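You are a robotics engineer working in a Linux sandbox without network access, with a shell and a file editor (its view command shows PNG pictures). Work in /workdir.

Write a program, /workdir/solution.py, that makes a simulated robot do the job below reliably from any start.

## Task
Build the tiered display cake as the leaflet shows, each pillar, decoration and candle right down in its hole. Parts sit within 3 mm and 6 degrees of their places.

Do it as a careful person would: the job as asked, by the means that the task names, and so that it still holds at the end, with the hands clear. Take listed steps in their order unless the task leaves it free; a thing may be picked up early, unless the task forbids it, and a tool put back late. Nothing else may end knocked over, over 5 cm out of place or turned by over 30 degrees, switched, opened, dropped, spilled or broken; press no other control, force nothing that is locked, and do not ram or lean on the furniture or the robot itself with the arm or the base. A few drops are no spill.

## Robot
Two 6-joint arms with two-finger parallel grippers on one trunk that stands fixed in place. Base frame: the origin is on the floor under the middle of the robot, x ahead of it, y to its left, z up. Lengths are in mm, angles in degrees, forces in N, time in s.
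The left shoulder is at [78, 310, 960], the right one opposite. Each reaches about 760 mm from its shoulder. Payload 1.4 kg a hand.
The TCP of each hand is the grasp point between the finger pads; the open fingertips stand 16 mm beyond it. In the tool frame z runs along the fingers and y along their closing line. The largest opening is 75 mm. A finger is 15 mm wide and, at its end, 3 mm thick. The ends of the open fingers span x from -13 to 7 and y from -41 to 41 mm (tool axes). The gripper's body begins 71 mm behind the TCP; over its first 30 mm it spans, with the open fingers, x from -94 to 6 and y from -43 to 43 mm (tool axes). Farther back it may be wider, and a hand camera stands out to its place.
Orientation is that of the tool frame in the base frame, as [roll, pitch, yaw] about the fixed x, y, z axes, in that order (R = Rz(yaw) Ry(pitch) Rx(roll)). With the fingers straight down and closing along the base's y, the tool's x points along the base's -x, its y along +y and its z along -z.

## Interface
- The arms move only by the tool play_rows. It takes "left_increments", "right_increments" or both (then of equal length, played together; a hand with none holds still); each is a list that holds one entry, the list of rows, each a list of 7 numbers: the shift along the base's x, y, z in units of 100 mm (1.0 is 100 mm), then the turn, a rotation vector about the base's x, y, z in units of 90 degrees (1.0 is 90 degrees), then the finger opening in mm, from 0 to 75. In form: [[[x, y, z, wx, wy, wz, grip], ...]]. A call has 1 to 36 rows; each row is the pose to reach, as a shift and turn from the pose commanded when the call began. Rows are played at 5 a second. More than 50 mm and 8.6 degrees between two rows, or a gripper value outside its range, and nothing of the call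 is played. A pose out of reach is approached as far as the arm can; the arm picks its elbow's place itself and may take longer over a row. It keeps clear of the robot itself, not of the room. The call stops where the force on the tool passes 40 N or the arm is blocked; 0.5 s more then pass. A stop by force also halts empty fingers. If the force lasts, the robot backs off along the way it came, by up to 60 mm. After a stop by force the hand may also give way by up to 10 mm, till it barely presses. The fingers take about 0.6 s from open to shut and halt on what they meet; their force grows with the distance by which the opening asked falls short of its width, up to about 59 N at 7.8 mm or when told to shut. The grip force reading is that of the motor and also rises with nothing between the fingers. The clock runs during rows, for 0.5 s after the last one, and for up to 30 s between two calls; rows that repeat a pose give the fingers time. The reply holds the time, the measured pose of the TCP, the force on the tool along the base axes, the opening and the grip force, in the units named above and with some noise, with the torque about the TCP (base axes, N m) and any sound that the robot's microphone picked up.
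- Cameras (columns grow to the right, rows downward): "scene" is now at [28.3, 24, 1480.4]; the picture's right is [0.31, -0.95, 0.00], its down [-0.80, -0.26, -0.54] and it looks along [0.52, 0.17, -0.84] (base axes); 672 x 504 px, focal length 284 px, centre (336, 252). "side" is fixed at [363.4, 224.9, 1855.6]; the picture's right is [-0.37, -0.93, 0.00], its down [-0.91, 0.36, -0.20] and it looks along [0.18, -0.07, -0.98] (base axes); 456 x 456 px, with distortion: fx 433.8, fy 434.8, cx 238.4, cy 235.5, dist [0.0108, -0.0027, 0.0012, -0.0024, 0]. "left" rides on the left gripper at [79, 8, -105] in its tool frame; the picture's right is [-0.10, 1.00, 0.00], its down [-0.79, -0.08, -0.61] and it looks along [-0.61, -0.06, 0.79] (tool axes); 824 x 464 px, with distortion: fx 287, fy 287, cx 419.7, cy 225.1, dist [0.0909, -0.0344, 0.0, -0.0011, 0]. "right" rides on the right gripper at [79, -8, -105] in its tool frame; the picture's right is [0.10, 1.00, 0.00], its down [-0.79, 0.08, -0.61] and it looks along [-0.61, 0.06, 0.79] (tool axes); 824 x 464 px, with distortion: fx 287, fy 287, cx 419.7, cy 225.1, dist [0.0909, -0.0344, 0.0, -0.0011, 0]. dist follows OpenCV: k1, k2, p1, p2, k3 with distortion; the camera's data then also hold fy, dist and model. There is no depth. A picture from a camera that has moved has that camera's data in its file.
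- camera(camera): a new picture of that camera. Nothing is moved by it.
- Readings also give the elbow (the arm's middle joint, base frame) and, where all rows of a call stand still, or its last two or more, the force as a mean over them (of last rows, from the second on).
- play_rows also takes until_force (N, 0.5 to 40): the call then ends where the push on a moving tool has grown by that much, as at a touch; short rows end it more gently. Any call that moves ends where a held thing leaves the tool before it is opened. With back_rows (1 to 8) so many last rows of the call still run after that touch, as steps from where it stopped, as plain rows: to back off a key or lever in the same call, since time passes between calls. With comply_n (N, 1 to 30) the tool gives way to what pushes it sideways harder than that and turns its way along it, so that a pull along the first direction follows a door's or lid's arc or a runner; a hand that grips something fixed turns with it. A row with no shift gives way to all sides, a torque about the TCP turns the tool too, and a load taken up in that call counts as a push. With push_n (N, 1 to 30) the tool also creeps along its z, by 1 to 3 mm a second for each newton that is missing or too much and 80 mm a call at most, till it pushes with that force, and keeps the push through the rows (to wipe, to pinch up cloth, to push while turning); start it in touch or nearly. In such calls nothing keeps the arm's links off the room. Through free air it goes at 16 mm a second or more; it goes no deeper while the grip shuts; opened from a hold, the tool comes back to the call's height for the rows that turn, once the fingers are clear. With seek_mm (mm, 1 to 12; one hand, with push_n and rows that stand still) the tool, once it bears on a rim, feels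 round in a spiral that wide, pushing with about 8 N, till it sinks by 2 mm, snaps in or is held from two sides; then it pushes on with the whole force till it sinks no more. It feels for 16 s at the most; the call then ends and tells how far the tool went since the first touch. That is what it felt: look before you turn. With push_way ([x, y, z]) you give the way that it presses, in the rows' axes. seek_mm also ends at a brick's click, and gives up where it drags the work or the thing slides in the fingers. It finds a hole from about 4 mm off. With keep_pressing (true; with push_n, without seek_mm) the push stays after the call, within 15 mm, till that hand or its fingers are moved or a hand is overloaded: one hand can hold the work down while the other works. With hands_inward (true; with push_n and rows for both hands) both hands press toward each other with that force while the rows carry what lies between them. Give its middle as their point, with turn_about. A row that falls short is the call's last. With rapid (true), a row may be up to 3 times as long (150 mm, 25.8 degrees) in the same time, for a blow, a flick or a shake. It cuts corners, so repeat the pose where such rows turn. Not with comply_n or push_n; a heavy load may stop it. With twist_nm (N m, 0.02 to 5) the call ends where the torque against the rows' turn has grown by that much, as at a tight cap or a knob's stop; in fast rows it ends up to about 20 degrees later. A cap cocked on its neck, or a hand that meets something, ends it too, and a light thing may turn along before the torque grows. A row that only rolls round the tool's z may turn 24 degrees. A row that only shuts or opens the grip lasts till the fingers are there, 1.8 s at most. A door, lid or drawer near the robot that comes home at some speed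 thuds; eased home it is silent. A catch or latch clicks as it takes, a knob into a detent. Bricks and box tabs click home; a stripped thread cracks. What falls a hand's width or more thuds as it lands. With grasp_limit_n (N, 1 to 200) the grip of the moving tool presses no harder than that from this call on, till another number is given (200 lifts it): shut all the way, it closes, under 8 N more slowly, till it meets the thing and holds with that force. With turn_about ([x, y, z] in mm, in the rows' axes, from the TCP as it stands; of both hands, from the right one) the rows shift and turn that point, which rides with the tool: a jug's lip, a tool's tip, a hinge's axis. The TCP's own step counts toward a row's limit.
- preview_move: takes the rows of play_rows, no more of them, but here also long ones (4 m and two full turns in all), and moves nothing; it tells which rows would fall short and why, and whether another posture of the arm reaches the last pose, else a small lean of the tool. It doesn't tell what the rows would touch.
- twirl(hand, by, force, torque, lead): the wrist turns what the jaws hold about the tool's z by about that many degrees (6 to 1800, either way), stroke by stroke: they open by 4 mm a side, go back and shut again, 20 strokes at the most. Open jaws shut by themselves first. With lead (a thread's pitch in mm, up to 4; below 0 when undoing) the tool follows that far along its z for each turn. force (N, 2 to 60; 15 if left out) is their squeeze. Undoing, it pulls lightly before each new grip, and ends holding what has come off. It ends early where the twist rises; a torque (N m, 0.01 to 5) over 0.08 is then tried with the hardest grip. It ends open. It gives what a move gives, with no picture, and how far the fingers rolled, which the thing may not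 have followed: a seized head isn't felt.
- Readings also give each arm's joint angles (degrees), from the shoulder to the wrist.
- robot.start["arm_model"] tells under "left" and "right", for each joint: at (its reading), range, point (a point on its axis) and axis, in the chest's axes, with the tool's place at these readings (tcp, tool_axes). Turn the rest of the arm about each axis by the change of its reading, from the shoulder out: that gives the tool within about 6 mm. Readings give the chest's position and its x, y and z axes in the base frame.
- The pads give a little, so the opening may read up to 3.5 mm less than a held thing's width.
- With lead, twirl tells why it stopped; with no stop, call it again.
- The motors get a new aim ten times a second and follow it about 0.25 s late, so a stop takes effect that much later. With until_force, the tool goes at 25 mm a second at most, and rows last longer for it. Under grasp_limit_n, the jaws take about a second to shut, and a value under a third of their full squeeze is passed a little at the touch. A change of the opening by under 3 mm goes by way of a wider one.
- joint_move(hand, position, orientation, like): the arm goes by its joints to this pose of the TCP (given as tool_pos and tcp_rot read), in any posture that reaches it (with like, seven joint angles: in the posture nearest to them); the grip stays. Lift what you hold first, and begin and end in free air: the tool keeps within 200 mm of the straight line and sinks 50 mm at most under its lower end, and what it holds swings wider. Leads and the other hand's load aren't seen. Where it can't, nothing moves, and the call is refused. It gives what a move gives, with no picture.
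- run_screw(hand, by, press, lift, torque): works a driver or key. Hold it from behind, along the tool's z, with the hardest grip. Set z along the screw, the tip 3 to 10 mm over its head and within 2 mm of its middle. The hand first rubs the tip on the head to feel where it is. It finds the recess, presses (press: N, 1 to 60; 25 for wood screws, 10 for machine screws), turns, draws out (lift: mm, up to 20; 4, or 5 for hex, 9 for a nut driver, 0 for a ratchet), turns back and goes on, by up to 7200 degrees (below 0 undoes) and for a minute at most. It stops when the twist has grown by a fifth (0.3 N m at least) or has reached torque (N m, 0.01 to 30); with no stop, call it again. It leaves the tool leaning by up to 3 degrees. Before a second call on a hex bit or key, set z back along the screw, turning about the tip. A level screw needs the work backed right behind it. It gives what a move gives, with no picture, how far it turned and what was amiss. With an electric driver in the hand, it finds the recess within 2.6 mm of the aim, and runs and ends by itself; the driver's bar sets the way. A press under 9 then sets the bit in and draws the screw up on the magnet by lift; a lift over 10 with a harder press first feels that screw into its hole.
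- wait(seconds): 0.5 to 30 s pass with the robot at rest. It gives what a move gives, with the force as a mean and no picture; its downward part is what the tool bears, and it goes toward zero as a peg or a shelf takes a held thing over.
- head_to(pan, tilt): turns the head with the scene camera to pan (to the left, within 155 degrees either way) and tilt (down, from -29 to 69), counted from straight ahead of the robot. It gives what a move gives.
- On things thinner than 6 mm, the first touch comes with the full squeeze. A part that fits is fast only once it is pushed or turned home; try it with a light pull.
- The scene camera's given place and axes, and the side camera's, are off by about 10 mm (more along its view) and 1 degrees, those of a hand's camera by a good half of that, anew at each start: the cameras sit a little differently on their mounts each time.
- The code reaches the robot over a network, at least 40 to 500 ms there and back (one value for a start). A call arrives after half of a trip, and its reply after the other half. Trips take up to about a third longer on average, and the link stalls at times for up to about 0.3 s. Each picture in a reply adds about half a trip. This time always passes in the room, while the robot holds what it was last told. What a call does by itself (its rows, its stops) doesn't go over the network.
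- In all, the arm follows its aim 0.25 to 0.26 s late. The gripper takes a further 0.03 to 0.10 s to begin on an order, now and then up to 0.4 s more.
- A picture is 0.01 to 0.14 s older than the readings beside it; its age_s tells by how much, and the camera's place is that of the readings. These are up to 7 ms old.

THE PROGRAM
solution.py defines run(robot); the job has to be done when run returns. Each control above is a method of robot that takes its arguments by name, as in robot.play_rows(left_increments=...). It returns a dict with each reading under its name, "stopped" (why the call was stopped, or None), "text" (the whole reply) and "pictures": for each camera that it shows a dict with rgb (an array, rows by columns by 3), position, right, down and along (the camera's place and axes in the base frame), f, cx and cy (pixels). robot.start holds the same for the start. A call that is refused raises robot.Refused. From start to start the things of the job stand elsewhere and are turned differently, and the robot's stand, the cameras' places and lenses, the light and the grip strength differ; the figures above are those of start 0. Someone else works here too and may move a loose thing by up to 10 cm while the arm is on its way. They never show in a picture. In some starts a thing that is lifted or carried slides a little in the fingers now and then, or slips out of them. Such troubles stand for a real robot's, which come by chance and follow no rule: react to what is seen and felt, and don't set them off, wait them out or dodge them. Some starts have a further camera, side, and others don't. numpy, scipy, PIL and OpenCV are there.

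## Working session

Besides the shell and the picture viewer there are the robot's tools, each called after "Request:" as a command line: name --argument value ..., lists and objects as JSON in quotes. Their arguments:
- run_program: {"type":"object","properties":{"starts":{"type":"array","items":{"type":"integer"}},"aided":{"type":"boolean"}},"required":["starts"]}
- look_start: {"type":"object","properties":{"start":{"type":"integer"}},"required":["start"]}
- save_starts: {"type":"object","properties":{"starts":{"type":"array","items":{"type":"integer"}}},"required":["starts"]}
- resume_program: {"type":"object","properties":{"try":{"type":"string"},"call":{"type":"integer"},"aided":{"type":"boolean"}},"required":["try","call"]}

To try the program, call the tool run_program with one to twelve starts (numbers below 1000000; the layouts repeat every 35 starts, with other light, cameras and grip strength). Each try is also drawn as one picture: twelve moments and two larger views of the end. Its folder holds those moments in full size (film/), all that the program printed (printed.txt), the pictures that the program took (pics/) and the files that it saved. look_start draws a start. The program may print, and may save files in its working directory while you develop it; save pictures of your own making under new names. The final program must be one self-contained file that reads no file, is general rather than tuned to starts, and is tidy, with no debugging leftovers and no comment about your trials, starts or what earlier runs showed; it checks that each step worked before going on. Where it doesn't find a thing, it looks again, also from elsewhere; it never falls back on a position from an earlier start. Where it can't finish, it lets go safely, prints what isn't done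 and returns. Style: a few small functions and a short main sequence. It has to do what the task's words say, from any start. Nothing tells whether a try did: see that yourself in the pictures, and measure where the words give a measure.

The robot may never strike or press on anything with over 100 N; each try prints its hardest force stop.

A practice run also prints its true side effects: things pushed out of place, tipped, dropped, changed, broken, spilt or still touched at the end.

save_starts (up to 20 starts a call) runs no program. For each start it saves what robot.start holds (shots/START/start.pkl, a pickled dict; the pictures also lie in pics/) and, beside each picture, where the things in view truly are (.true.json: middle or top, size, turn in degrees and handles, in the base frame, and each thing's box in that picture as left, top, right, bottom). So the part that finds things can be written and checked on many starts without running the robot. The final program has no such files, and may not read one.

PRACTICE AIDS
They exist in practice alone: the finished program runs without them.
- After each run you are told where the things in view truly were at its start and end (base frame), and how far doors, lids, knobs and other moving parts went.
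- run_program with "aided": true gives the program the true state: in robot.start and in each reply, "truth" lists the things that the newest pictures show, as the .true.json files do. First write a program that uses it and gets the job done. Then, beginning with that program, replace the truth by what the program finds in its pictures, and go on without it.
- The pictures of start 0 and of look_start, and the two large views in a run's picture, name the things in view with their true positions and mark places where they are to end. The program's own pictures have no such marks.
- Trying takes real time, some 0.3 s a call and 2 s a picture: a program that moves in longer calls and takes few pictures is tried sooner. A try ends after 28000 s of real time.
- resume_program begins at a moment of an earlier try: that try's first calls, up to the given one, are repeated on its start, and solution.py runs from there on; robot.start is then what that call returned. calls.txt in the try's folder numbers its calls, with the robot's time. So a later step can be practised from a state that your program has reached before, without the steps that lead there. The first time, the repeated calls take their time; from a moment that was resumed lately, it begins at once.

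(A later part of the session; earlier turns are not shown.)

Request:
run_program --starts '[3,10,14,2,12,5,50,52,53,54,55,56]'

```text
start 3: the program ran to its end; ended at 2830 s after 1794 calls; force stops 0; side effects: none; picture: runs/028_start3/film.png
truly, at the start (base frame, mm): large cake tier middle [562.0, 197.0, 781.0], turned -88.0 degrees; cake pillar middle [447.0, 606.0, 796.0], turned -72.0 degrees; sugar rose middle [394.0, 589.0, 781.0], turned -72.0 degrees; candle holder middle [461.0, -176.0, 765.0], turned -88.0 degrees; cake candle middle [517.0, -174.0, 780.0], turned -88.0 degrees; cake pillar middle [462.0, 558.0, 796.0], turned -72.0 degrees; sugar rose middle [409.0, 541.0, 781.0], turned -72.0 degrees; candle holder middle [459.0, -126.0, 765.0], turned -88.0 degrees; cake candle middle [515.0, -124.0, 780.0], turned -88.0 degrees; cake pillar middle [477.0, 511.0, 796.0], turned -72.0 degrees; sugar rose middle [424.0, 494.0, 781.0], turned -72.0 degrees; candle holder middle [457.0, -76.0, 765.0], turned -88.0 degrees; cake candle middle [513.0, -74.0, 780.0], turned -88.0 degrees; cake pillar middle [493.0, 463.0, 796.0], turned -72.0 degrees; sugar rose middle [439.0, 446.0, 781.0], turned -72.0 degrees; candle holder middle [455.0, -26.0, 765.0], turned -88.0 degrees
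truly, at the end (base frame, mm): large cake tier middle [560.0, 189.0, 781.0], turned -85.0 degrees; cake pillar middle [523.0, 219.0, 836.0], turned -115.0 degrees; sugar rose middle [635.0, 196.0, 821.0], turned -131.0 degrees; candle holder middle [554.0, 232.0, 940.0], turned -110.0 degrees; cake candle middle [516.0, 186.0, 977.0], turned -35.0 degrees; cake pillar middle [529.0, 153.0, 836.0], turned -145.0 degrees; sugar rose middle [566.0, 114.0, 821.0], turned 154.0 degrees; candle holder middle [562.0, 146.0, 940.0], turned -15.0 degrees; cake candle middle [554.0, 232.0, 977.0], turned -109.0 degrees; cake pillar middle [589.0, 225.0, 836.0], turned -134.0 degrees; sugar rose middle [552.0, 264.0, 821.0], turned -174.0 degrees; candle holder middle [516.0, 186.0, 940.0], turned -37.0 degrees; cake candle middle [563.0, 147.0, 977.0], turned -121.0 degrees; cake pillar middle [595.0, 159.0, 836.0], turned -145.0 degrees; sugar rose middle [484.0, 183.0, 821.0], turned -108.0 degrees; candle holder middle [601.0, 193.0, 940.0], turned 2.0 degrees

start 10: the program ran to its end; ended at 2690 s after 1831 calls; force stops 0; side effects: none; picture: runs/028_start10/film.png
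truly, at the start (base frame, mm): large cake tier middle [558.0, 154.0, 781.0], turned -92.0 degrees; cake pillar middle [508.0, 533.0, 796.0], turned -91.0 degrees; sugar rose middle [452.0, 535.0, 781.0], turned -91.0 degrees; candle holder middle [454.0, -268.0, 765.0], turned -93.0 degrees; cake candle middle [510.0, -271.0, 780.0], turned -93.0 degrees; cake pillar middle [507.0, 483.0, 796.0], turned -91.0 degrees; sugar rose middle [451.0, 485.0, 781.0], turned -91.0 degrees; candle holder middle [456.0, -218.0, 765.0], turned -93.0 degrees; cake candle middle [512.0, -221.0, 780.0], turned -93.0 degrees; cake pillar middle [506.0, 433.0, 796.0], turned -91.0 degrees; sugar rose middle [450.0, 435.0, 781.0], turned -91.0 degrees; candle holder middle [459.0, -168.0, 765.0], turned -93.0 degrees; cake candle middle [515.0, -171.0, 780.0], turned -93.0 degrees; cake pillar middle [505.0, 383.0, 796.0], turned -91.0 degrees; sugar rose middle [449.0, 385.0, 781.0], turned -91.0 degrees; candle holder middle [461.0, -118.0, 765.0], turned -93.0 degrees
truly, at the end (base frame, mm): large cake tier middle [455.0, 146.0, 781.0], turned -92.0 degrees; cake pillar middle [423.0, 181.0, 836.0], turned -137.0 degrees; sugar rose middle [531.0, 142.0, 821.0], turned -130.0 degrees; candle holder middle [413.0, 148.0, 940.0], turned -46.0 degrees; cake candle middle [456.0, 190.0, 977.0], turned -58.0 degrees; cake pillar middle [421.0, 114.0, 836.0], turned -155.0 degrees; sugar rose middle [453.0, 70.0, 821.0], turned -92.0 degrees; candle holder middle [456.0, 189.0, 940.0], turned -129.0 degrees; cake candle middle [413.0, 148.0, 977.0], turned -101.0 degrees; cake pillar middle [490.0, 178.0, 836.0], turned -139.0 degrees; sugar rose middle [458.0, 221.0, 821.0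], turned 178.0 degrees; candle holder middle [454.0, 104.0, 940.0], turned -17.0 degrees; cake candle middle [454.0, 104.0, 977.0], turned -17.0 degrees; cake pillar middle [487.0, 112.0, 836.0], turned -153.0 degrees; sugar rose middle [379.0, 149.0, 821.0], turned -130.0 degrees; candle holder middle [499.0, 144.0, 940.0], turned -52.0 degrees
Not done: the cake is not back where it stood

start 14: the program ran to its end; ended at 2622 s after 1459 calls; force stops 0; side effects: none; picture: runs/028_start14/film.png
truly, at the start (base frame, mm): large cake tier middle [584.0, 152.0, 781.0], turned -89.0 degrees; cake pillar middle [507.0, 532.0, 796.0], turned -101.0 degrees; sugar rose middle [452.0, 543.0, 781.0], turned -101.0 degrees; candle holder middle [458.0, -251.0, 765.0], turned -92.0 degrees; cake candle middle [514.0, -253.0, 780.0], turned -92.0 degrees; cake pillar middle [497.0, 483.0, 796.0], turned -101.0 degrees; sugar rose middle [442.0, 494.0, 781.0], turned -101.0 degrees; candle holder middle [460.0, -201.0, 765.0], turned -92.0 degrees; cake candle middle [516.0, -203.0, 780.0], turned -92.0 degrees; cake pillar middle [488.0, 434.0, 796.0], turned -101.0 degrees; sugar rose middle [433.0, 445.0, 781.0], turned -101.0 degrees; candle holder middle [462.0, -151.0, 765.0], turned -92.0 degrees; cake candle middle [518.0, -153.0, 780.0], turned -92.0 degrees; cake pillar middle [478.0, 385.0, 796.0], turned -101.0 degrees; sugar rose middle [423.0, 396.0, 781.0], turned -101.0 degrees; candle holder middle [463.0, -101.0, 765.0], turned -92.0 degrees
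truly, at the end (base frame, mm): large cake tier middle [462.0, 133.0, 781.0], turned -88.0 degrees; cake pillar middle [428.0, 165.0, 836.0], turned -154.0 degrees; sugar rose middle [538.0, 135.0, 821.0], turned -133.0 degrees; candle holder middle [420.0, 133.0, 940.0], turned -43.0 degrees; cake candle middle [507.0, 135.0, 977.0], turned -60.0 degrees; cake pillar middle [431.0, 99.0, 836.0], turned -163.0 degrees; sugar rose middle [465.0, 57.0, 821.0], turned -88.0 degrees; candle holder middle [464.0, 90.0, 940.0], turned -13.0 degrees; cake candle middle [420.0, 134.0, 977.0], turned -49.0 degrees; cake pillar middle [495.0, 168.0, 836.0], turned -146.0 degrees; sugar rose middle [459.0, 209.0, 821.0], turned -178.0 degrees; candle holder middle [462.0, 177.0, 940.0], turned -134.0 degrees; cake candle middle [462.0, 177.0, 977.0], turned -132.0 degrees; cake pillar middle [497.0, 101.0, 836.0], turned -156.0 degrees; sugar rose middle [387.0, 130.0, 821.0], turned -148.0 degrees; candle holder middle [507.0, 135.0, 940.0], turned -44.0 degrees
Not done: the cake is not back where it stood

start 2: the program ran to its end; ended at 2201 s after 1209 calls; force stops 0; side effects: none; picture: runs/028_start2/film.png
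truly, at the start (base frame, mm): large cake tier middle [562.0, 173.0, 781.0], turned -94.0 degrees; cake pillar middle [455.0, 580.0, 796.0], turned -96.0 degrees; sugar rose middle [400.0, 586.0, 781.0], turned -96.0 degrees; candle holder middle [446.0, -271.0, 765.0], turned -86.0 degrees; cake candle middle [502.0, -266.0, 780.0], turned -86.0 degrees; cake pillar middle [450.0, 530.0, 796.0], turned -96.0 degrees; sugar rose middle [394.0, 536.0, 781.0], turned -96.0 degrees; candle holder middle [442.0, -221.0, 765.0], turned -86.0 degrees; cake candle middle [498.0, -217.0, 780.0], turned -86.0 degrees; cake pillar middle [445.0, 480.0, 796.0], turned -96.0 degrees; sugar rose middle [389.0, 486.0, 781.0], turned -96.0 degrees; candle holder middle [439.0, -171.0, 765.0], turned -86.0 degrees; cake candle middle [495.0, -167.0, 780.0], turned -86.0 degrees; cake pillar middle [439.0, 431.0, 796.0], turned -96.0 degrees; sugar rose middle [384.0, 437.0, 781.0], turned -96.0 degrees; candle holder middle [435.0, -121.0, 765.0], turned -86.0 degrees
truly, at the end (base frame, mm): large cake tier middle [566.0, 161.0, 781.0], turned -95.0 degrees; cake pillar middle [535.0, 197.0, 836.0], turned -147.0 degrees; sugar rose middle [641.0, 155.0, 821.0], turned -147.0 degrees; candle holder middle [569.0, 204.0, 940.0], turned -109.0 degrees; cake candle middle [564.0, 119.0, 977.0], turned -4.0 degrees; cake pillar middle [530.0, 131.0, 836.0], turned -155.0 degrees; sugar rose middle [560.0, 86.0, 821.0], turned -95.0 degrees; candle holder middle [524.0, 164.0, 940.0], turned -31.0 degrees; cake candle middle [524.0, 164.0, 977.0], turned -44.0 degrees; cake pillar middle [601.0, 192.0, 836.0], turned -146.0 degrees; sugar rose middle [571.0, 237.0, 821.0],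 turned 176.0 degrees; candle holder middle [563.0, 119.0, 940.0], turned -25.0 degrees; cake candle middle [569.0, 204.0, 977.0], turned -110.0 degrees; cake pillar middle [596.0, 126.0, 836.0], turned -153.0 degrees; sugar rose middle [491.0, 168.0, 821.0], turned -140.0 degrees; cake candle middle [609.0, 158.0, 977.0], turned -57.0 degrees

start 12: the program ran to its end; ended at 2768 s after 1400 calls; force stops 0; side effects: none; picture: runs/028_start12/film.png
truly, at the start (base frame, mm): large cake tier middle [597.0, 146.0, 781.0], turned -90.0 degrees; cake pillar middle [500.0, 546.0, 796.0], turned -90.0 degrees; sugar rose middle [444.0, 546.0, 781.0], turned -90.0 degrees; candle holder middle [406.0, -243.0, 765.0], turned -96.0 degrees; cake candle middle [462.0, -249.0, 780.0], turned -96.0 degrees; cake pillar middle [500.0, 496.0, 796.0], turned -90.0 degrees; sugar rose middle [444.0, 496.0, 781.0], turned -90.0 degrees; candle holder middle [412.0, -193.0, 765.0], turned -96.0 degrees; cake candle middle [467.0, -199.0, 780.0], turned -96.0 degrees; cake pillar middle [500.0, 446.0, 796.0], turned -90.0 degrees; sugar rose middle [444.0, 446.0, 781.0], turned -90.0 degrees; candle holder middle [417.0, -143.0, 765.0], turned -96.0 degrees; cake candle middle [473.0, -150.0, 780.0], turned -96.0 degrees; cake pillar middle [500.0, 396.0, 796.0], turned -90.0 degrees; sugar rose middle [444.0, 396.0, 781.0], turned -90.0 degrees; candle holder middle [423.0, -94.0, 765.0], turned -96.0 degrees
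truly, at the end (base frame, mm): large cake tier middle [616.0, 124.0, 781.0], turned -82.0 degrees; cake pillar middle [578.0, 152.0, 836.0], turned -131.0 degrees; sugar rose middle [691.0, 135.0, 821.0], turned -121.0 degrees; candle holder middle [610.0, 168.0, 940.0], turned -123.0 degrees; cake candle middle [622.0, 83.0, 977.0], turned -8.0 degrees; cake pillar middle [588.0, 87.0, 836.0], turned -157.0 degrees; sugar rose middle [627.0, 50.0, 821.0], turned 157.0 degrees; candle holder middle [574.0, 119.0, 940.0], turned -36.0 degrees; cake candle middle [574.0, 120.0, 977.0], turned -37.0 degrees; cake pillar middle [644.0, 162.0, 836.0], turned -141.0 degrees; sugar rose middle [605.0, 199.0, 821.0], turned -171.0 degrees; candle holder middle [623.0, 83.0, 940.0], turned -23.0 degrees; cake candle middle [610.0, 168.0, 977.0], turned -119.0 degrees; cake pillar middle [653.0, 97.0, 836.0], turned -150.0 degrees; sugar rose middle [540.0, 114.0, 821.0], turned -119.0 degrees; candle holder middle [658.0, 132.0, 940.0], turned -34.0 degrees

start 5: the program ran to its end; ended at 2858 s after 1435 calls; force stops 0; side effects: none; picture: runs/028_start5/film.png
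truly, at the start (base frame, mm): large cake tier middle [600.0, 196.0, 781.0], turned -90.0 degrees; cake pillar middle [486.0, 607.0, 796.0], turned -86.0 degrees; sugar rose middle [430.0, 603.0, 781.0], turned -86.0 degrees; candle holder middle [417.0, -243.0, 765.0], turned -103.0 degrees; cake candle middle [472.0, -256.0, 780.0], turned -103.0 degrees; cake pillar middle [490.0, 557.0, 796.0], turned -86.0 degrees; sugar rose middle [434.0, 553.0, 781.0], turned -86.0 degrees; candle holder middle [429.0, -194.0, 765.0], turned -103.0 degrees; cake candle middle [483.0, -207.0, 780.0], turned -103.0 degrees; cake pillar middle [493.0, 507.0, 796.0], turned -86.0 degrees; sugar rose middle [437.0, 503.0, 781.0], turned -86.0 degrees; candle holder middle [440.0, -145.0, 765.0], turned -103.0 degrees; cake candle middle [495.0, -158.0, 780.0], turned -103.0 degrees; cake pillar middle [497.0, 457.0, 796.0], turned -86.0 degrees; sugar rose middle [441.0, 453.0, 781.0], turned -86.0 degrees; candle holder middle [452.0, -97.0, 765.0], turned -103.0 degrees
truly, at the end (base frame, mm): large cake tier middle [452.0, 189.0, 781.0], turned -91.0 degrees; cake pillar middle [420.0, 222.0, 836.0], turned -143.0 degrees; sugar rose middle [528.0, 187.0, 821.0], turned -129.0 degrees; candle holder middle [410.0, 189.0, 940.0], turned -51.0 degrees; cake candle middle [411.0, 189.0, 977.0], turned -51.0 degrees; cake pillar middle [418.0, 156.0, 836.0], turned -156.0 degrees; sugar rose middle [451.0, 113.0, 821.0], turned -91.0 degrees; candle holder middle [454.0, 232.0, 940.0], turned -132.0 degrees; cake candle middle [453.0, 145.0, 977.0], turned -21.0 degrees; cake pillar middle [486.0, 222.0, 836.0], turned -136.0 degrees; sugar rose middle [454.0, 265.0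, 821.0], turned 178.0 degrees; candle holder middle [453.0, 145.0, 940.0], turned -42.0 degrees; cake candle middle [453.0, 232.0, 977.0], turned -137.0 degrees; cake pillar middle [485.0, 155.0, 836.0], turned -145.0 degrees; sugar rose middle [376.0, 190.0, 821.0], turned -128.0 degrees; candle holder middle [497.0, 188.0, 940.0], turned -72.0 degrees
Not done: the cake is not back where it stood

start 50: the program ran to its end; ended at 1772 s after 1015 calls; force stops 3, the hardest at 40 N; side effects: dc holder3 is still touched; picture: runs/028_start50/film.png
truly, at the start (base frame, mm): large cake tier middle [593.0, 192.0, 781.0], turned -85.0 degrees; cake pillar middle [478.0, 579.0, 796.0], turned -94.0 degrees; sugar rose middle [423.0, 582.0, 781.0], turned -94.0 degrees; candle holder middle [469.0, -193.0, 765.0], turned -78.0 degrees; cake candle middle [523.0, -181.0, 780.0], turned -78.0 degrees; cake pillar middle [475.0, 529.0, 796.0], turned -94.0 degrees; sugar rose middle [419.0, 533.0, 781.0], turned -94.0 degrees; candle holder middle [458.0, -144.0, 765.0], turned -78.0 degrees; cake candle middle [513.0, -133.0, 780.0], turned -78.0 degrees; cake pillar middle [471.0, 479.0, 796.0], turned -94.0 degrees; sugar rose middle [416.0, 483.0, 781.0], turned -94.0 degrees; candle holder middle [448.0, -95.0, 765.0], turned -78.0 degrees; cake candle middle [502.0, -84.0, 780.0], turned -78.0 degrees; cake pillar middle [468.0, 429.0, 796.0], turned -94.0 degrees; sugar rose middle [412.0, 433.0, 781.0], turned -94.0 degrees; candle holder middle [437.0, -47.0, 765.0], turned -78.0 degrees
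truly, at the end (base frame, mm): large cake tier middle [466.0, 218.0, 781.0], turned -85.0 degrees; cake pillar middle [428.0, 248.0, 837.0], turned -130.0 degrees; sugar rose middle [542.0, 225.0, 821.0], turned -131.0 degrees; candle holder middle [469.0, -193.0, 765.0], turned -78.0 degrees; cake candle middle [523.0, -181.0, 780.0], turned -78.0 degrees; cake pillar middle [435.0, 182.0, 836.0], turned -148.0 degrees; sugar rose middle [474.0, 143.0, 821.0], turned -85.0 degrees; candle holder middle [458.0, -144.0, 765.0], turned -78.0 degrees; cake candle middle [513.0, -133.0, 780.0], turned -78.0 degrees; cake pillar middle [496.0, 255.0, 836.0], turned -131.0 degrees; sugar rose middle [460.0, 294.0, 821.0], turned -175.0 degrees; candle holder middle [447.0, -95.0, 765.0], turned -78.0 degrees; cake candle middle [502.0, -84.0, 780.0], turned -78.0 degrees; cake pillar middle [501.0, 189.0, 836.0], turned -144.0 degrees; sugar rose middle [391.0, 211.0, 821.0], turned -129.0 degrees; candle holder middle [515.0, 221.0, 1011.0], turned 8.0 degrees
Not done: a candle holder could not be put in its place

start 52: the program ran to its end; ended at 2309 s after 1338 calls; force stops 0; side effects: none; picture: runs/028_start52/film.png
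truly, at the start (base frame, mm): large cake tier middle [553.0, 177.0, 781.0], turned -90.0 degrees; cake pillar middle [435.0, 594.0, 796.0], turned -77.0 degrees; sugar rose middle [381.0, 581.0, 781.0], turned -77.0 degrees; candle holder middle [457.0, -206.0, 765.0], turned -93.0 degrees; cake candle middle [512.0, -209.0, 780.0], turned -93.0 degrees; cake pillar middle [447.0, 545.0, 796.0], turned -77.0 degrees; sugar rose middle [392.0, 533.0, 781.0], turned -77.0 degrees; candle holder middle [459.0, -156.0, 765.0], turned -93.0 degrees; cake candle middle [515.0, -159.0, 780.0], turned -93.0 degrees; cake pillar middle [458.0, 497.0, 796.0], turned -77.0 degrees; sugar rose middle [404.0, 484.0, 781.0], turned -77.0 degrees; candle holder middle [462.0, -106.0, 765.0], turned -93.0 degrees; cake candle middle [518.0, -109.0, 780.0], turned -93.0 degrees; cake pillar middle [470.0, 448.0, 796.0], turned -77.0 degrees; sugar rose middle [415.0, 435.0, 781.0], turned -77.0 degrees; candle holder middle [465.0, -56.0, 765.0], turned -93.0 degrees
truly, at the end (base frame, mm): large cake tier middle [458.0, 190.0, 781.0], turned -90.0 degrees; cake pillar middle [426.0, 223.0, 836.0], turned -129.0 degrees; sugar rose middle [534.0, 189.0, 821.0], turned -136.0 degrees; candle holder middle [417.0, 189.0, 940.0], turned -45.0 degrees; cake candle middle [460.0, 146.0, 977.0], turned -16.0 degrees; cake pillar middle [426.0, 157.0, 836.0], turned -151.0 degrees; sugar rose middle [458.0, 114.0, 821.0], turned -91.0 degrees; candle holder middle [460.0, 147.0, 940.0], turned -22.0 degrees; cake candle middle [417.0, 189.0, 977.0], turned -51.0 degrees; cake pillar middle [492.0, 222.0, 836.0], turned -142.0 degrees; sugar rose middle [459.0, 265.0, 821.0],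 turned 179.0 degrees; candle holder middle [460.0, 233.0, 940.0], turned -126.0 degrees; cake candle middle [503.0, 191.0, 977.0], turned -67.0 degrees; cake pillar middle [492.0, 157.0, 836.0], turned -150.0 degrees; sugar rose middle [382.0, 190.0, 821.0], turned -114.0 degrees; candle holder middle [503.0, 191.0, 940.0], turned -105.0 degrees
Not done: the cake is not back where it stood

start 53: the program ran to its end; ended at 3063 s after 1391 calls; force stops 0; side effects: none; picture: runs/028_start53/film.png
truly, at the start (base frame, mm): large cake tier middle [592.0, 156.0, 781.0], turned -91.0 degrees; cake pillar middle [480.0, 553.0, 796.0], turned -88.0 degrees; sugar rose middle [424.0, 551.0, 781.0], turned -88.0 degrees; candle holder middle [464.0, -267.0, 765.0], turned -93.0 degrees; cake candle middle [520.0, -270.0, 780.0], turned -93.0 degrees; cake pillar middle [482.0, 503.0, 796.0], turned -88.0 degrees; sugar rose middle [426.0, 501.0, 781.0], turned -88.0 degrees; candle holder middle [466.0, -218.0, 765.0], turned -93.0 degrees; cake candle middle [522.0, -220.0, 780.0], turned -93.0 degrees; cake pillar middle [483.0, 453.0, 796.0], turned -88.0 degrees; sugar rose middle [427.0, 451.0, 781.0], turned -88.0 degrees; candle holder middle [469.0, -168.0, 765.0], turned -93.0 degrees; cake candle middle [525.0, -170.0, 780.0], turned -93.0 degrees; cake pillar middle [485.0, 403.0, 796.0], turned -88.0 degrees; sugar rose middle [429.0, 401.0, 781.0], turned -88.0 degrees; candle holder middle [471.0, -118.0, 765.0], turned -93.0 degrees
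truly, at the end (base frame, mm): large cake tier middle [458.0, 156.0, 781.0], turned -91.0 degrees; cake pillar middle [426.0, 190.0, 836.0], turned -137.0 degrees; sugar rose middle [534.0, 155.0, 821.0], turned -130.0 degrees; candle holder middle [416.0, 159.0, 940.0], turned -46.0 degrees; cake candle middle [458.0, 114.0, 977.0], turned -13.0 degrees; cake pillar middle [425.0, 124.0, 836.0], turned -159.0 degrees; sugar rose middle [457.0, 80.0, 821.0], turned 148.0 degrees; candle holder middle [458.0, 114.0, 940.0], turned -14.0 degrees; cake candle middle [416.0, 160.0, 977.0], turned -64.0 degrees; cake pillar middle [492.0, 188.0, 836.0], turned -152.0 degrees; sugar rose middle [460.0, 232.0, 821.0], turned 179.0 degrees; candle holder middle [461.0, 200.0, 940.0], turned -127.0 degrees; cake candle middle [461.0, 199.0, 977.0], turned -128.0 degrees; cake pillar middle [490.0, 122.0, 836.0], turned -160.0 degrees; sugar rose middle [383.0, 158.0, 821.0], turned -128.0 degrees; candle holder middle [502.0, 156.0, 940.0], turned -47.0 degrees
Not done: the cake is not back where it stood

start 54: the program ran to its end; ended at 2487 s after 1550 calls; force stops 0; side effects: none; picture: runs/028_start54/film.png
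truly, at the start (base frame, mm): large cake tier middle [604.0, 155.0, 781.0], turned -84.0 degrees; cake pillar middle [457.0, 575.0, 796.0], turned -92.0 degrees; sugar rose middle [401.0, 578.0, 781.0], turned -92.0 degrees; candle holder middle [443.0, -225.0, 765.0], turned -99.0 degrees; cake candle middle [498.0, -234.0, 780.0], turned -99.0 degrees; cake pillar middle [455.0, 525.0, 796.0], turned -92.0 degrees; sugar rose middle [399.0, 528.0, 781.0], turned -92.0 degrees; candle holder middle [451.0, -176.0, 765.0], turned -99.0 degrees; cake candle middle [506.0, -184.0, 780.0], turned -99.0 degrees; cake pillar middle [453.0, 475.0, 796.0], turned -92.0 degrees; sugar rose middle [397.0, 478.0, 781.0], turned -92.0 degrees; candle holder middle [458.0, -126.0, 765.0], turned -99.0 degrees; cake candle middle [514.0, -135.0, 780.0], turned -99.0 degrees; cake pillar middle [451.0, 426.0, 796.0], turned -92.0 degrees; sugar rose middle [395.0, 428.0, 781.0], turned -92.0 degrees; candle holder middle [466.0, -77.0, 765.0], turned -99.0 degrees
truly, at the end (base frame, mm): large cake tier middle [457.0, 187.0, 781.0], turned -84.0 degrees; cake pillar middle [420.0, 216.0, 836.0], turned -146.0 degrees; sugar rose middle [449.0, 262.0, 821.0], turned -175.0 degrees; candle holder middle [415.0, 183.0, 940.0], turned -38.0 degrees; cake candle middle [416.0, 183.0, 977.0], turned -46.0 degrees; cake pillar middle [428.0, 150.0, 836.0], turned -153.0 degrees; sugar rose middle [381.0, 179.0, 821.0], turned -144.0 degrees; candle holder middle [463.0, 144.0, 940.0], turned -16.0 degrees; cake candle middle [454.0, 230.0, 977.0], turned -125.0 degrees; cake pillar middle [487.0, 223.0, 836.0], turned -139.0 degrees; sugar rose middle [533.0, 195.0, 821.0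], turned -135.0 degrees; candle holder middle [454.0, 230.0, 940.0], turned -133.0 degrees; cake candle middle [462.0, 145.0, 977.0], turned -136.0 degrees; cake pillar middle [494.0, 157.0, 836.0], turned -151.0 degrees; sugar rose middle [465.0, 112.0, 821.0], turned -61.0 degrees; candle holder middle [501.0, 191.0, 940.0], turned -64.0 degrees
Not done: the cake is not back where it stood

start 55: the program ran to its end; ended at 2126 s after 1011 calls; force stops 0; side effects: none; picture: runs/028_start55/film.png
truly, at the start (base frame, mm): large cake tier middle [598.0, 195.0, 781.0], turned -88.0 degrees; cake pillar middle [482.0, 573.0, 796.0], turned -87.0 degrees; sugar rose middle [427.0, 571.0, 781.0], turned -87.0 degrees; candle holder middle [431.0, -212.0, 765.0], turned -100.0 degrees; cake candle middle [486.0, -221.0, 780.0], turned -100.0 degrees; cake pillar middle [485.0, 523.0, 796.0], turned -87.0 degrees; sugar rose middle [429.0, 521.0, 781.0], turned -87.0 degrees; candle holder middle [439.0, -162.0, 765.0], turned -100.0 degrees; cake candle middle [495.0, -172.0, 780.0], turned -100.0 degrees; cake pillar middle [487.0, 473.0, 796.0], turned -87.0 degrees; sugar rose middle [431.0, 471.0, 781.0], turned -87.0 degrees; candle holder middle [448.0, -113.0, 765.0], turned -100.0 degrees; cake candle middle [503.0, -123.0, 780.0], turned -100.0 degrees; cake pillar middle [489.0, 423.0, 796.0], turned -87.0 degrees; sugar rose middle [434.0, 421.0, 781.0], turned -87.0 degrees; candle holder middle [456.0, -64.0, 765.0], turned -100.0 degrees
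truly, at the end (base frame, mm): large cake tier middle [463.0, 176.0, 781.0], turned -88.0 degrees; cake pillar middle [429.0, 208.0, 836.0], turned -132.0 degrees; sugar rose middle [539.0, 179.0, 821.0], turned -126.0 degrees; candle holder middle [421.0, 175.0, 940.0], turned -44.0 degrees; cake candle middle [421.0, 175.0, 977.0], turned -49.0 degrees; cake pillar middle [432.0, 142.0, 836.0], turned -148.0 degrees; sugar rose middle [466.0, 100.0, 821.0], turned -87.0 degrees; candle holder middle [462.0, 220.0, 940.0], turned -132.0 degrees; cake candle middle [462.0, 219.0, 977.0], turned -130.0 degrees; cake pillar middle [495.0, 211.0, 836.0], turned -143.0 degrees; sugar rose middle [460.0, 251.0, 821.0], turned -178.0 degrees; candle holder middle [467.0, 134.0, 940.0], turned -43.0 degrees; cake candle middle [507.0, 178.0, 977.0], turned -65.0 degrees; cake pillar middle [498.0, 145.0, 836.0], turned -151.0 degrees; sugar rose middle [388.0, 173.0, 821.0], turned -127.0 degrees; candle holder middle [507.0, 179.0, 940.0], turned -57.0 degrees
Not done: the cake is not back where it stood

start 56: the program ran to its end; ended at 2425 s after 1398 calls; force stops 0; side effects: none; picture: runs/028_start56/film.png
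truly, at the start (base frame, mm): large cake tier middle [546.0, 129.0, 781.0], turned -86.0 degrees; cake pillar middle [435.0, 537.0, 796.0], turned -75.0 degrees; sugar rose middle [381.0, 523.0, 781.0], turned -75.0 degrees; candle holder middle [404.0, -307.0, 765.0], turned -95.0 degrees; cake candle middle [459.0, -312.0, 780.0], turned -95.0 degrees; cake pillar middle [448.0, 488.0, 796.0], turned -75.0 degrees; sugar rose middle [394.0, 474.0, 781.0], turned -75.0 degrees; candle holder middle [408.0, -257.0, 765.0], turned -95.0 degrees; cake candle middle [464.0, -262.0, 780.0], turned -95.0 degrees; cake pillar middle [460.0, 440.0, 796.0], turned -75.0 degrees; sugar rose middle [406.0, 426.0, 781.0], turned -75.0 degrees; candle holder middle [413.0, -207.0, 765.0], turned -95.0 degrees; cake candle middle [468.0, -212.0, 780.0], turned -95.0 degrees; cake pillar middle [473.0, 391.0, 796.0], turned -75.0 degrees; sugar rose middle [419.0, 377.0, 781.0], turned -75.0 degrees; candle holder middle [417.0, -157.0, 765.0], turned -95.0 degrees
truly, at the end (base frame, mm): large cake tier middle [454.0, 140.0, 781.0], turned -86.0 degrees; cake pillar middle [418.0, 170.0, 836.0], turned -122.0 degrees; sugar rose middle [529.0, 147.0, 821.0], turned -124.0 degrees; candle holder middle [411.0, 135.0, 940.0], turned -36.0 degrees; cake candle middle [411.0, 135.0, 977.0], turned -84.0 degrees; cake pillar middle [423.0, 104.0, 836.0], turned -165.0 degrees; sugar rose middle [460.0, 64.0, 821.0], turned 154.0 degrees; candle holder middle [450.0, 182.0, 940.0], turned -125.0 degrees; cake candle middle [450.0, 183.0, 977.0], turned -50.0 degrees; cake pillar middle [484.0, 176.0, 836.0], turned -147.0 degrees; sugar rose middle [449.0, 216.0, 821.0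], turned -175.0 degrees; candle holder middle [457.0, 97.0, 940.0], turned 20.0 degrees; cake candle middle [457.0, 97.0, 977.0], turned -17.0 degrees; cake pillar middle [490.0, 110.0, 836.0], turned -156.0 degrees; sugar rose middle [378.0, 134.0, 821.0], turned -116.0 degrees; candle holder middle [496.0, 143.0, 940.0], turned -41.0 degrees
Not done: the cake is not back where it stood
```

```bash
cd /workdir; ls; wc -l src/*; cat w/sum.sh; cat w/log.sh; w/sum.sh 028
```

```text
pics
runs
shots
solution.py
src
start0
w
   92 src/a_geometry.py
  153 src/b_shapes.py
  251 src/c_vision.py
   62 src/d_hand.py
  152 src/d_things.py
   42 src/e_kinematics.py
   29 src/e_room.py
  186 src/f_arm.py
  221 src/g_world.py
  101 src/h_plan.py
   96 src/i_pick.py
  229 src/j_place.py
   79 src/k_shift.py
   44 src/z_main.py
 1737 total
#!/bin/bash
# sum.sh RUNPREFIX : notable events per start
for d in /workdir/runs/$1*; do b=$(basename $d); echo "== $b: $(grep -c SEATED $d/log.txt) seated; $(grep CHECK $d/log.txt | tail -1)"; /workdir/w/log.sh $b | awk '/^PLAN/{p=$2 $3; n++} /TROUBLE|STOP|SHORT|SOUND|PUSHED|DRAWN|NOTE/{print " " n " " p ": " $0}' | cut -c1-170 | head -${2:-14}; done
#!/bin/bash
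# log.sh RUN : log with picture numbers joined to their lines
d=$(ls -d /workdir/runs/$1 2>/dev/null || ls -d /workdir/runs/$1* | tail -1); awk '/^      #/{printf " %s",$1; next}{printf "%s%s",(NR>1?"\n":""),$0}END{print ""}' $d/log.txt | sed 's/  */ /g; s/\[ /[/g'
== 028_start10: 20 seated; CHECK gave up call 1831 sim 2689.80 real 3415 cpu 214
  : NOTE moving [-0.2 -0.2 1.0]
  : NOTE moving [-0.1 0.1 1.0]
  : NOTE moving [0.2 -0.1 -0.8]
  : NOTE moving [0.3 -0.1 -0.8]
  : NOTE moving [0.3 0.1 -0.8]
 1 bellleft: NOTE moving [0.6 0.8 0.7]
 1 bellleft: NOTE moving [0.6 0.7 0.6]
 1 bellleft: NOTE moving [0.6 0.8 0.7]
 1 bellleft: NOTE moving [0.5 0.9 0.4]
 1 bellleft: NOTE moving [0.5 0.9 0.3]
 1 bellleft: NOTE moving [0.5 0.9 0.3]
 1 bellleft: NOTE moving [0.7 0.7 0.4]
 1 bellleft: NOTE moving [0.6 0.8 0.4]
 1 bellleft: NOTE moving [0.6 0.9 0.4]
== 028_start12: 20 seated; CHECK END call 1400 sim 2767.90 real 3260 cpu 236
 1 bellleft: NOTE moving [-0.3 -0.7 -0.5]
 1 bellleft: NOTE moving [-0.6 -0.5 -0.1]
 1 bellleft: NOTE moving [0.7 -0.8 0.3]
 1 bellleft: NOTE moving [-0.4 0.3 0.7]
 1 bellleft: NOTE moving [-0.4 0.3 0.9]
 1 bellleft: NOTE moving [-0.4 0.2 0.9]
 1 bellleft: NOTE moving [0.8 0.6 0.1]
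 1 bellleft: NOTE moving [-0.2 0.5 -0.7]
 1 bellleft: NOTE moving [0.9 0.3 0.5]
 1 bellleft: DRAWN [464.7 152.8 822.0] -2.56 goal [464.2 152.2 822.0]
 2 pillarleft: NOTE moving [0.1 0.3 -0.8]
 2 pillarleft: NOTE moving [0.8 0.3 -0.5]
 2 pillarleft: NOTE moving [0.8 0.3 -0.5]
 2 pillarleft: NOTE moving [0.4 1.7 0.5]
== 028_start14: 20 seated; CHECK gave up call 1459 sim 2622.10 real 3138 cpu 215
  : NOTE moving [0.6 0.2 -0.5]
  : NOTE moving [0.6 0.1 -0.6]
  : NOTE moving [0.6 0.1 -0.6]
 1 bellleft: NOTE moving [1.1 0.5 0.1]
 1 bellleft: NOTE moving [1.0 0.4 0.1]
 1 bellleft: NOTE moving [1.1 0.5 0.1]
 1 bellleft: NOTE moving [1.0 0.4 -0.3]
 1 bellleft: NOTE moving [1.0 0.4 -0.3]
 1 bellleft: NOTE moving [1.0 0.4 -0.4]
 1 bellleft: NOTE moving [0.9 0.4 -0.3]
 1 bellleft: NOTE moving [1.1 0.4 0.0]
 1 bellleft: NOTE moving [1.1 0.5 0.0]
 1 bellleft: NOTE moving [0.8 0.5 -0.0]
 1 bellleft: NOTE moving [0.9 0.5 -0.1]
== 028_start2: 20 seated; CHECK END call 1209 sim 2201.20 real 2653 cpu 210
  : NOTE moving [-0.2 -0.3 0.7]
 1 bellleft: NOTE moving [-0.7 0.4 0.6]
 1 bellleft: NOTE moving [-0.6 0.2 0.7]
 1 bellleft: NOTE moving [-0.6 0.1 0.7]
 1 bellleft: NOTE moving [-0.8 0.6 0.3]
 1 bellleft: NOTE moving [-0.8 0.5 0.4]
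 1 bellleft: NOTE moving [-0.6 0.4 0.3]
 1 bellleft: NOTE moving [0.7 -0.3 0.6]
 1 bellleft: NOTE moving [-0.7 -0.4 -1.6]
 1 bellleft: NOTE moving [0.2 -0.2 -0.9]
 1 bellleft: NOTE moving [-0.1 0.1 -0.8]
 1 bellleft: NOTE moving [0.5 0.1 0.7]
 1 bellleft: NOTE moving [0.5 -0.0 0.7]
 1 bellleft: NOTE moving [0.5 0.1 0.7]
== 028_start3: 20 seated; CHECK END call 1794 sim 2830.30 real 3457 cpu 243
  : NOTE moving [0.4 -0.1 0.9]
  : NOTE moving [0.4 0.0 1.0]
  : NOTE moving [0.4 0.1 1.1]
 1 bellleft: NOTE moving [0.7 -0.3 0.7]
 1 bellleft: NOTE moving [0.7 -0.2 0.8]
 1 bellleft: NOTE moving [0.6 -0.4 0.9]
 1 bellleft: NOTE moving [0.8 -0.0 0.4]
 1 bellleft: NOTE moving [0.7 -0.2 0.4]
 1 bellleft: NOTE moving [0.8 -0.2 0.4]
 1 bellleft: NOTE moving [0.6 -0.1 0.8]
 1 bellleft: NOTE moving [0.6 -0.1 0.9]
 1 bellleft: NOTE moving [0.6 -0.1 0.8]
 1 bellleft: NOTE moving [1.0 0.7 -0.1]
 1 bellleft: NOTE moving [0.4 0.1 0.8]
== 028_start5: 20 seated; CHECK gave up call 1435 sim 2857.60 real 3172 cpu 206
  : NOTE moving [0.9 0.0 -0.6]
 1 bellleft: NOTE moving [1.2 0.7 0.1]
 1 bellleft: NOTE moving [1.2 0.7 0.1]
 1 bellleft: NOTE moving [1.1 0.9 0.2]
 1 bellleft: NOTE moving [1.2 0.4 -0.4]
 1 bellleft: NOTE moving [1.2 0.4 -0.3]
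 1 bellleft: NOTE moving [1.2 0.4 -0.3]
 1 bellleft: NOTE moving [1.4 0.5 -0.2]
 1 bellleft: NOTE moving [1.2 0.6 -0.2]
 1 bellleft: NOTE moving [1.2 0.6 -0.1]
 1 bellleft: NOTE moving [1.2 0.6 -0.2]
 1 bellleft: NOTE moving [1.0 0.7 -0.0]
 1 bellleft: NOTE moving [1.1 0.4 -0.0]
 1 bellleft: NOTE moving [-0.6 -0.3 -0.7]
== 028_start50: 11 seated; CHECK gave up call 1015 sim 1772.30 real 2220 cpu 185
  : NOTE moving [-0.8 0.0 0.1]
  : NOTE moving [-0.7 -0.0 0.6]
  : NOTE moving [-0.8 -0.1 0.6]
 1 bellleft: NOTE moving [1.3 -0.4 -0.1]
 1 bellleft: NOTE moving [1.0 -0.1 -0.4]
 1 bellleft: NOTE moving [0.9 -0.1 -0.1]
 1 bellleft: NOTE moving [1.3 1.5 1.0]
 1 bellleft: NOTE moving [0.1 -0.1 0.8]
 1 bellleft: NOTE moving [-0.0 -0.1 0.8]
 1 bellleft: NOTE moving [0.3 0.1 0.8]
 1 bellleft: NOTE moving [0.1 -0.1 0.8]
 1 bellleft: NOTE moving [0.1 -0.1 0.8]
 1 bellleft: NOTE moving [0.9 -0.1 0.3]
 1 bellleft: NOTE moving [0.8 -0.1 0.2]
== 028_start52: 20 seated; CHECK gave up call 1338 sim 2309.40 real 2811 cpu 204
  : NOTE moving [0.6 -0.5 -0.4]
 1 bellleft: NOTE moving [0.7 1.0 0.4]
 1 bellleft: NOTE moving [0.7 1.1 0.3]
 1 bellleft: NOTE moving [0.7 1.0 0.4]
 1 bellleft: NOTE moving [0.9 1.0 0.2]
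 1 bellleft: NOTE moving [0.7 1.1 0.2]
 1 bellleft: NOTE moving [0.8 1.1 0.3]
 1 bellleft: NOTE moving [0.9 0.8 0.4]
 1 bellleft: NOTE moving [0.9 0.9 0.4]
 1 bellleft: NOTE moving [1.0 0.8 0.5]
 1 bellleft: NOTE moving [1.2 0.7 0.3]
 1 bellleft: NOTE moving [1.2 0.7 0.3]
 1 bellleft: NOTE moving [1.0 0.9 0.2]
 1 bellleft: NOTE moving [0.2 -0.8 -0.7]
== 028_start53: 20 seated; CHECK gave up call 1391 sim 3062.90 real 3278 cpu 210
  : NOTE moving [0.5 -0.4 -0.5]
 1 bellleft: NOTE moving [0.5 -0.3 -0.6]
 1 bellleft: NOTE moving [0.5 -0.2 -0.6]
 1 bellleft: NOTE moving [0.7 -0.6 -0.3]
 1 bellleft: NOTE moving [0.7 -0.6 -0.3]
 1 bellleft: NOTE moving [0.8 -0.7 -0.5]
 1 bellleft: NOTE moving [0.8 -0.4 -0.5]
 1 bellleft: NOTE moving [0.5 0.2 -0.6]
 1 bellleft: NOTE moving [0.5 0.2 -0.7]
 1 bellleft: NOTE moving [-0.9 0.4 0.4]
 1 bellleft: NOTE moving [-1.1 0.2 0.4]
 1 bellleft: NOTE moving [-0.9 0.2 0.4]
 1 bellleft: NOTE moving [-0.3 1.0 -0.5]
 1 bellleft: NOTE moving [-0.8 0.2 0.5]
== 028_start54: 20 seated; CHECK gave up call 1550 sim 2487.00 real 3089 cpu 207
  : NOTE moving [1.1 -0.1 -0.1]
  : NOTE moving [1.2 -0.1 -0.4]
  : NOTE moving [1.2 -0.3 -0.4]
  : NOTE moving [0.8 0.2 -0.4]
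  : NOTE moving [0.8 0.2 -0.5]
  : NOTE moving [0.8 0.2 -0.5]
 1 bellleft: NOTE moving [0.8 -0.2 -0.3]
 1 bellleft: NOTE moving [0.8 -0.2 -0.1]
 1 bellleft: NOTE moving [0.8 -0.3 -0.2]
 1 bellleft: NOTE moving [0.9 -0.8 -0.4]
 1 bellleft: NOTE moving [0.6 -0.3 -0.5]
 1 bellleft: NOTE moving [0.7 -0.4 -0.5]
 1 bellleft: NOTE moving [1.0 0.4 -0.3]
 1 bellleft: NOTE moving [1.0 0.1 -0.3]
== 028_start55: 20 seated; CHECK gave up call 1011 sim 2125.40 real 2502 cpu 220
 1 bellleft: NOTE moving [-0.8 0.3 0.4]
 1 bellleft: NOTE moving [-0.8 0.3 0.3]
 1 bellleft: NOTE moving [-0.7 0.3 0.3]
 1 bellleft: NOTE moving [0.3 0.9 -0.8]
 1 bellleft: NOTE moving [-0.0 0.6 -0.7]
 1 bellleft: DRAWN [463.4 176.1 822.0] 2.47 goal [465.3 175.6 822.0]
 2 pillarleft: NOTE moving [-0.9 0.4 0.3]
 2 pillarleft: NOTE moving [-0.7 0.3 0.4]
 2 pillarleft: NOTE moving [-0.6 0.2 -1.0]
 3 pillarleft: NOTE moving [-0.6 0.3 0.4]
 3 pillarleft: NOTE moving [-0.7 0.5 0.5]
 3 pillarleft: NOTE moving [-0.7 0.4 0.2]
 3 pillarleft: NOTE moving [-0.6 0.3 0.5]
 3 pillarleft: NOTE moving [-0.8 0.5 0.4]
== 028_start56: 20 seated; CHECK gave up call 1398 sim 2424.90 real 2960 cpu 200
 1 bellleft: NOTE moving [0.6 -0.6 0.2]
 1 bellleft: NOTE moving [0.7 -0.5 0.2]
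 1 bellleft: NOTE moving [0.7 -0.4 0.3]
 1 bellleft: NOTE moving [0.9 -0.3 0.4]
 1 bellleft: NOTE moving [0.9 -0.2 0.4]
 1 bellleft: NOTE moving [1.0 -0.3 0.4]
 1 bellleft: NOTE moving [0.7 -0.4 -0.2]
 1 bellleft: NOTE moving [0.6 -0.5 -0.3]
 1 bellleft: NOTE moving [0.6 -0.5 -0.1]
 1 bellleft: NOTE moving [1.0 -0.7 -0.1]
 1 bellleft: NOTE moving [1.0 -0.4 -0.1]
 1 bellleft: NOTE moving [1.0 -0.4 0.4]
 1 bellleft: NOTE moving [0.8 -0.0 0.2]
 1 bellleft: NOTE moving [-0.7 0.2 -1.2]
```

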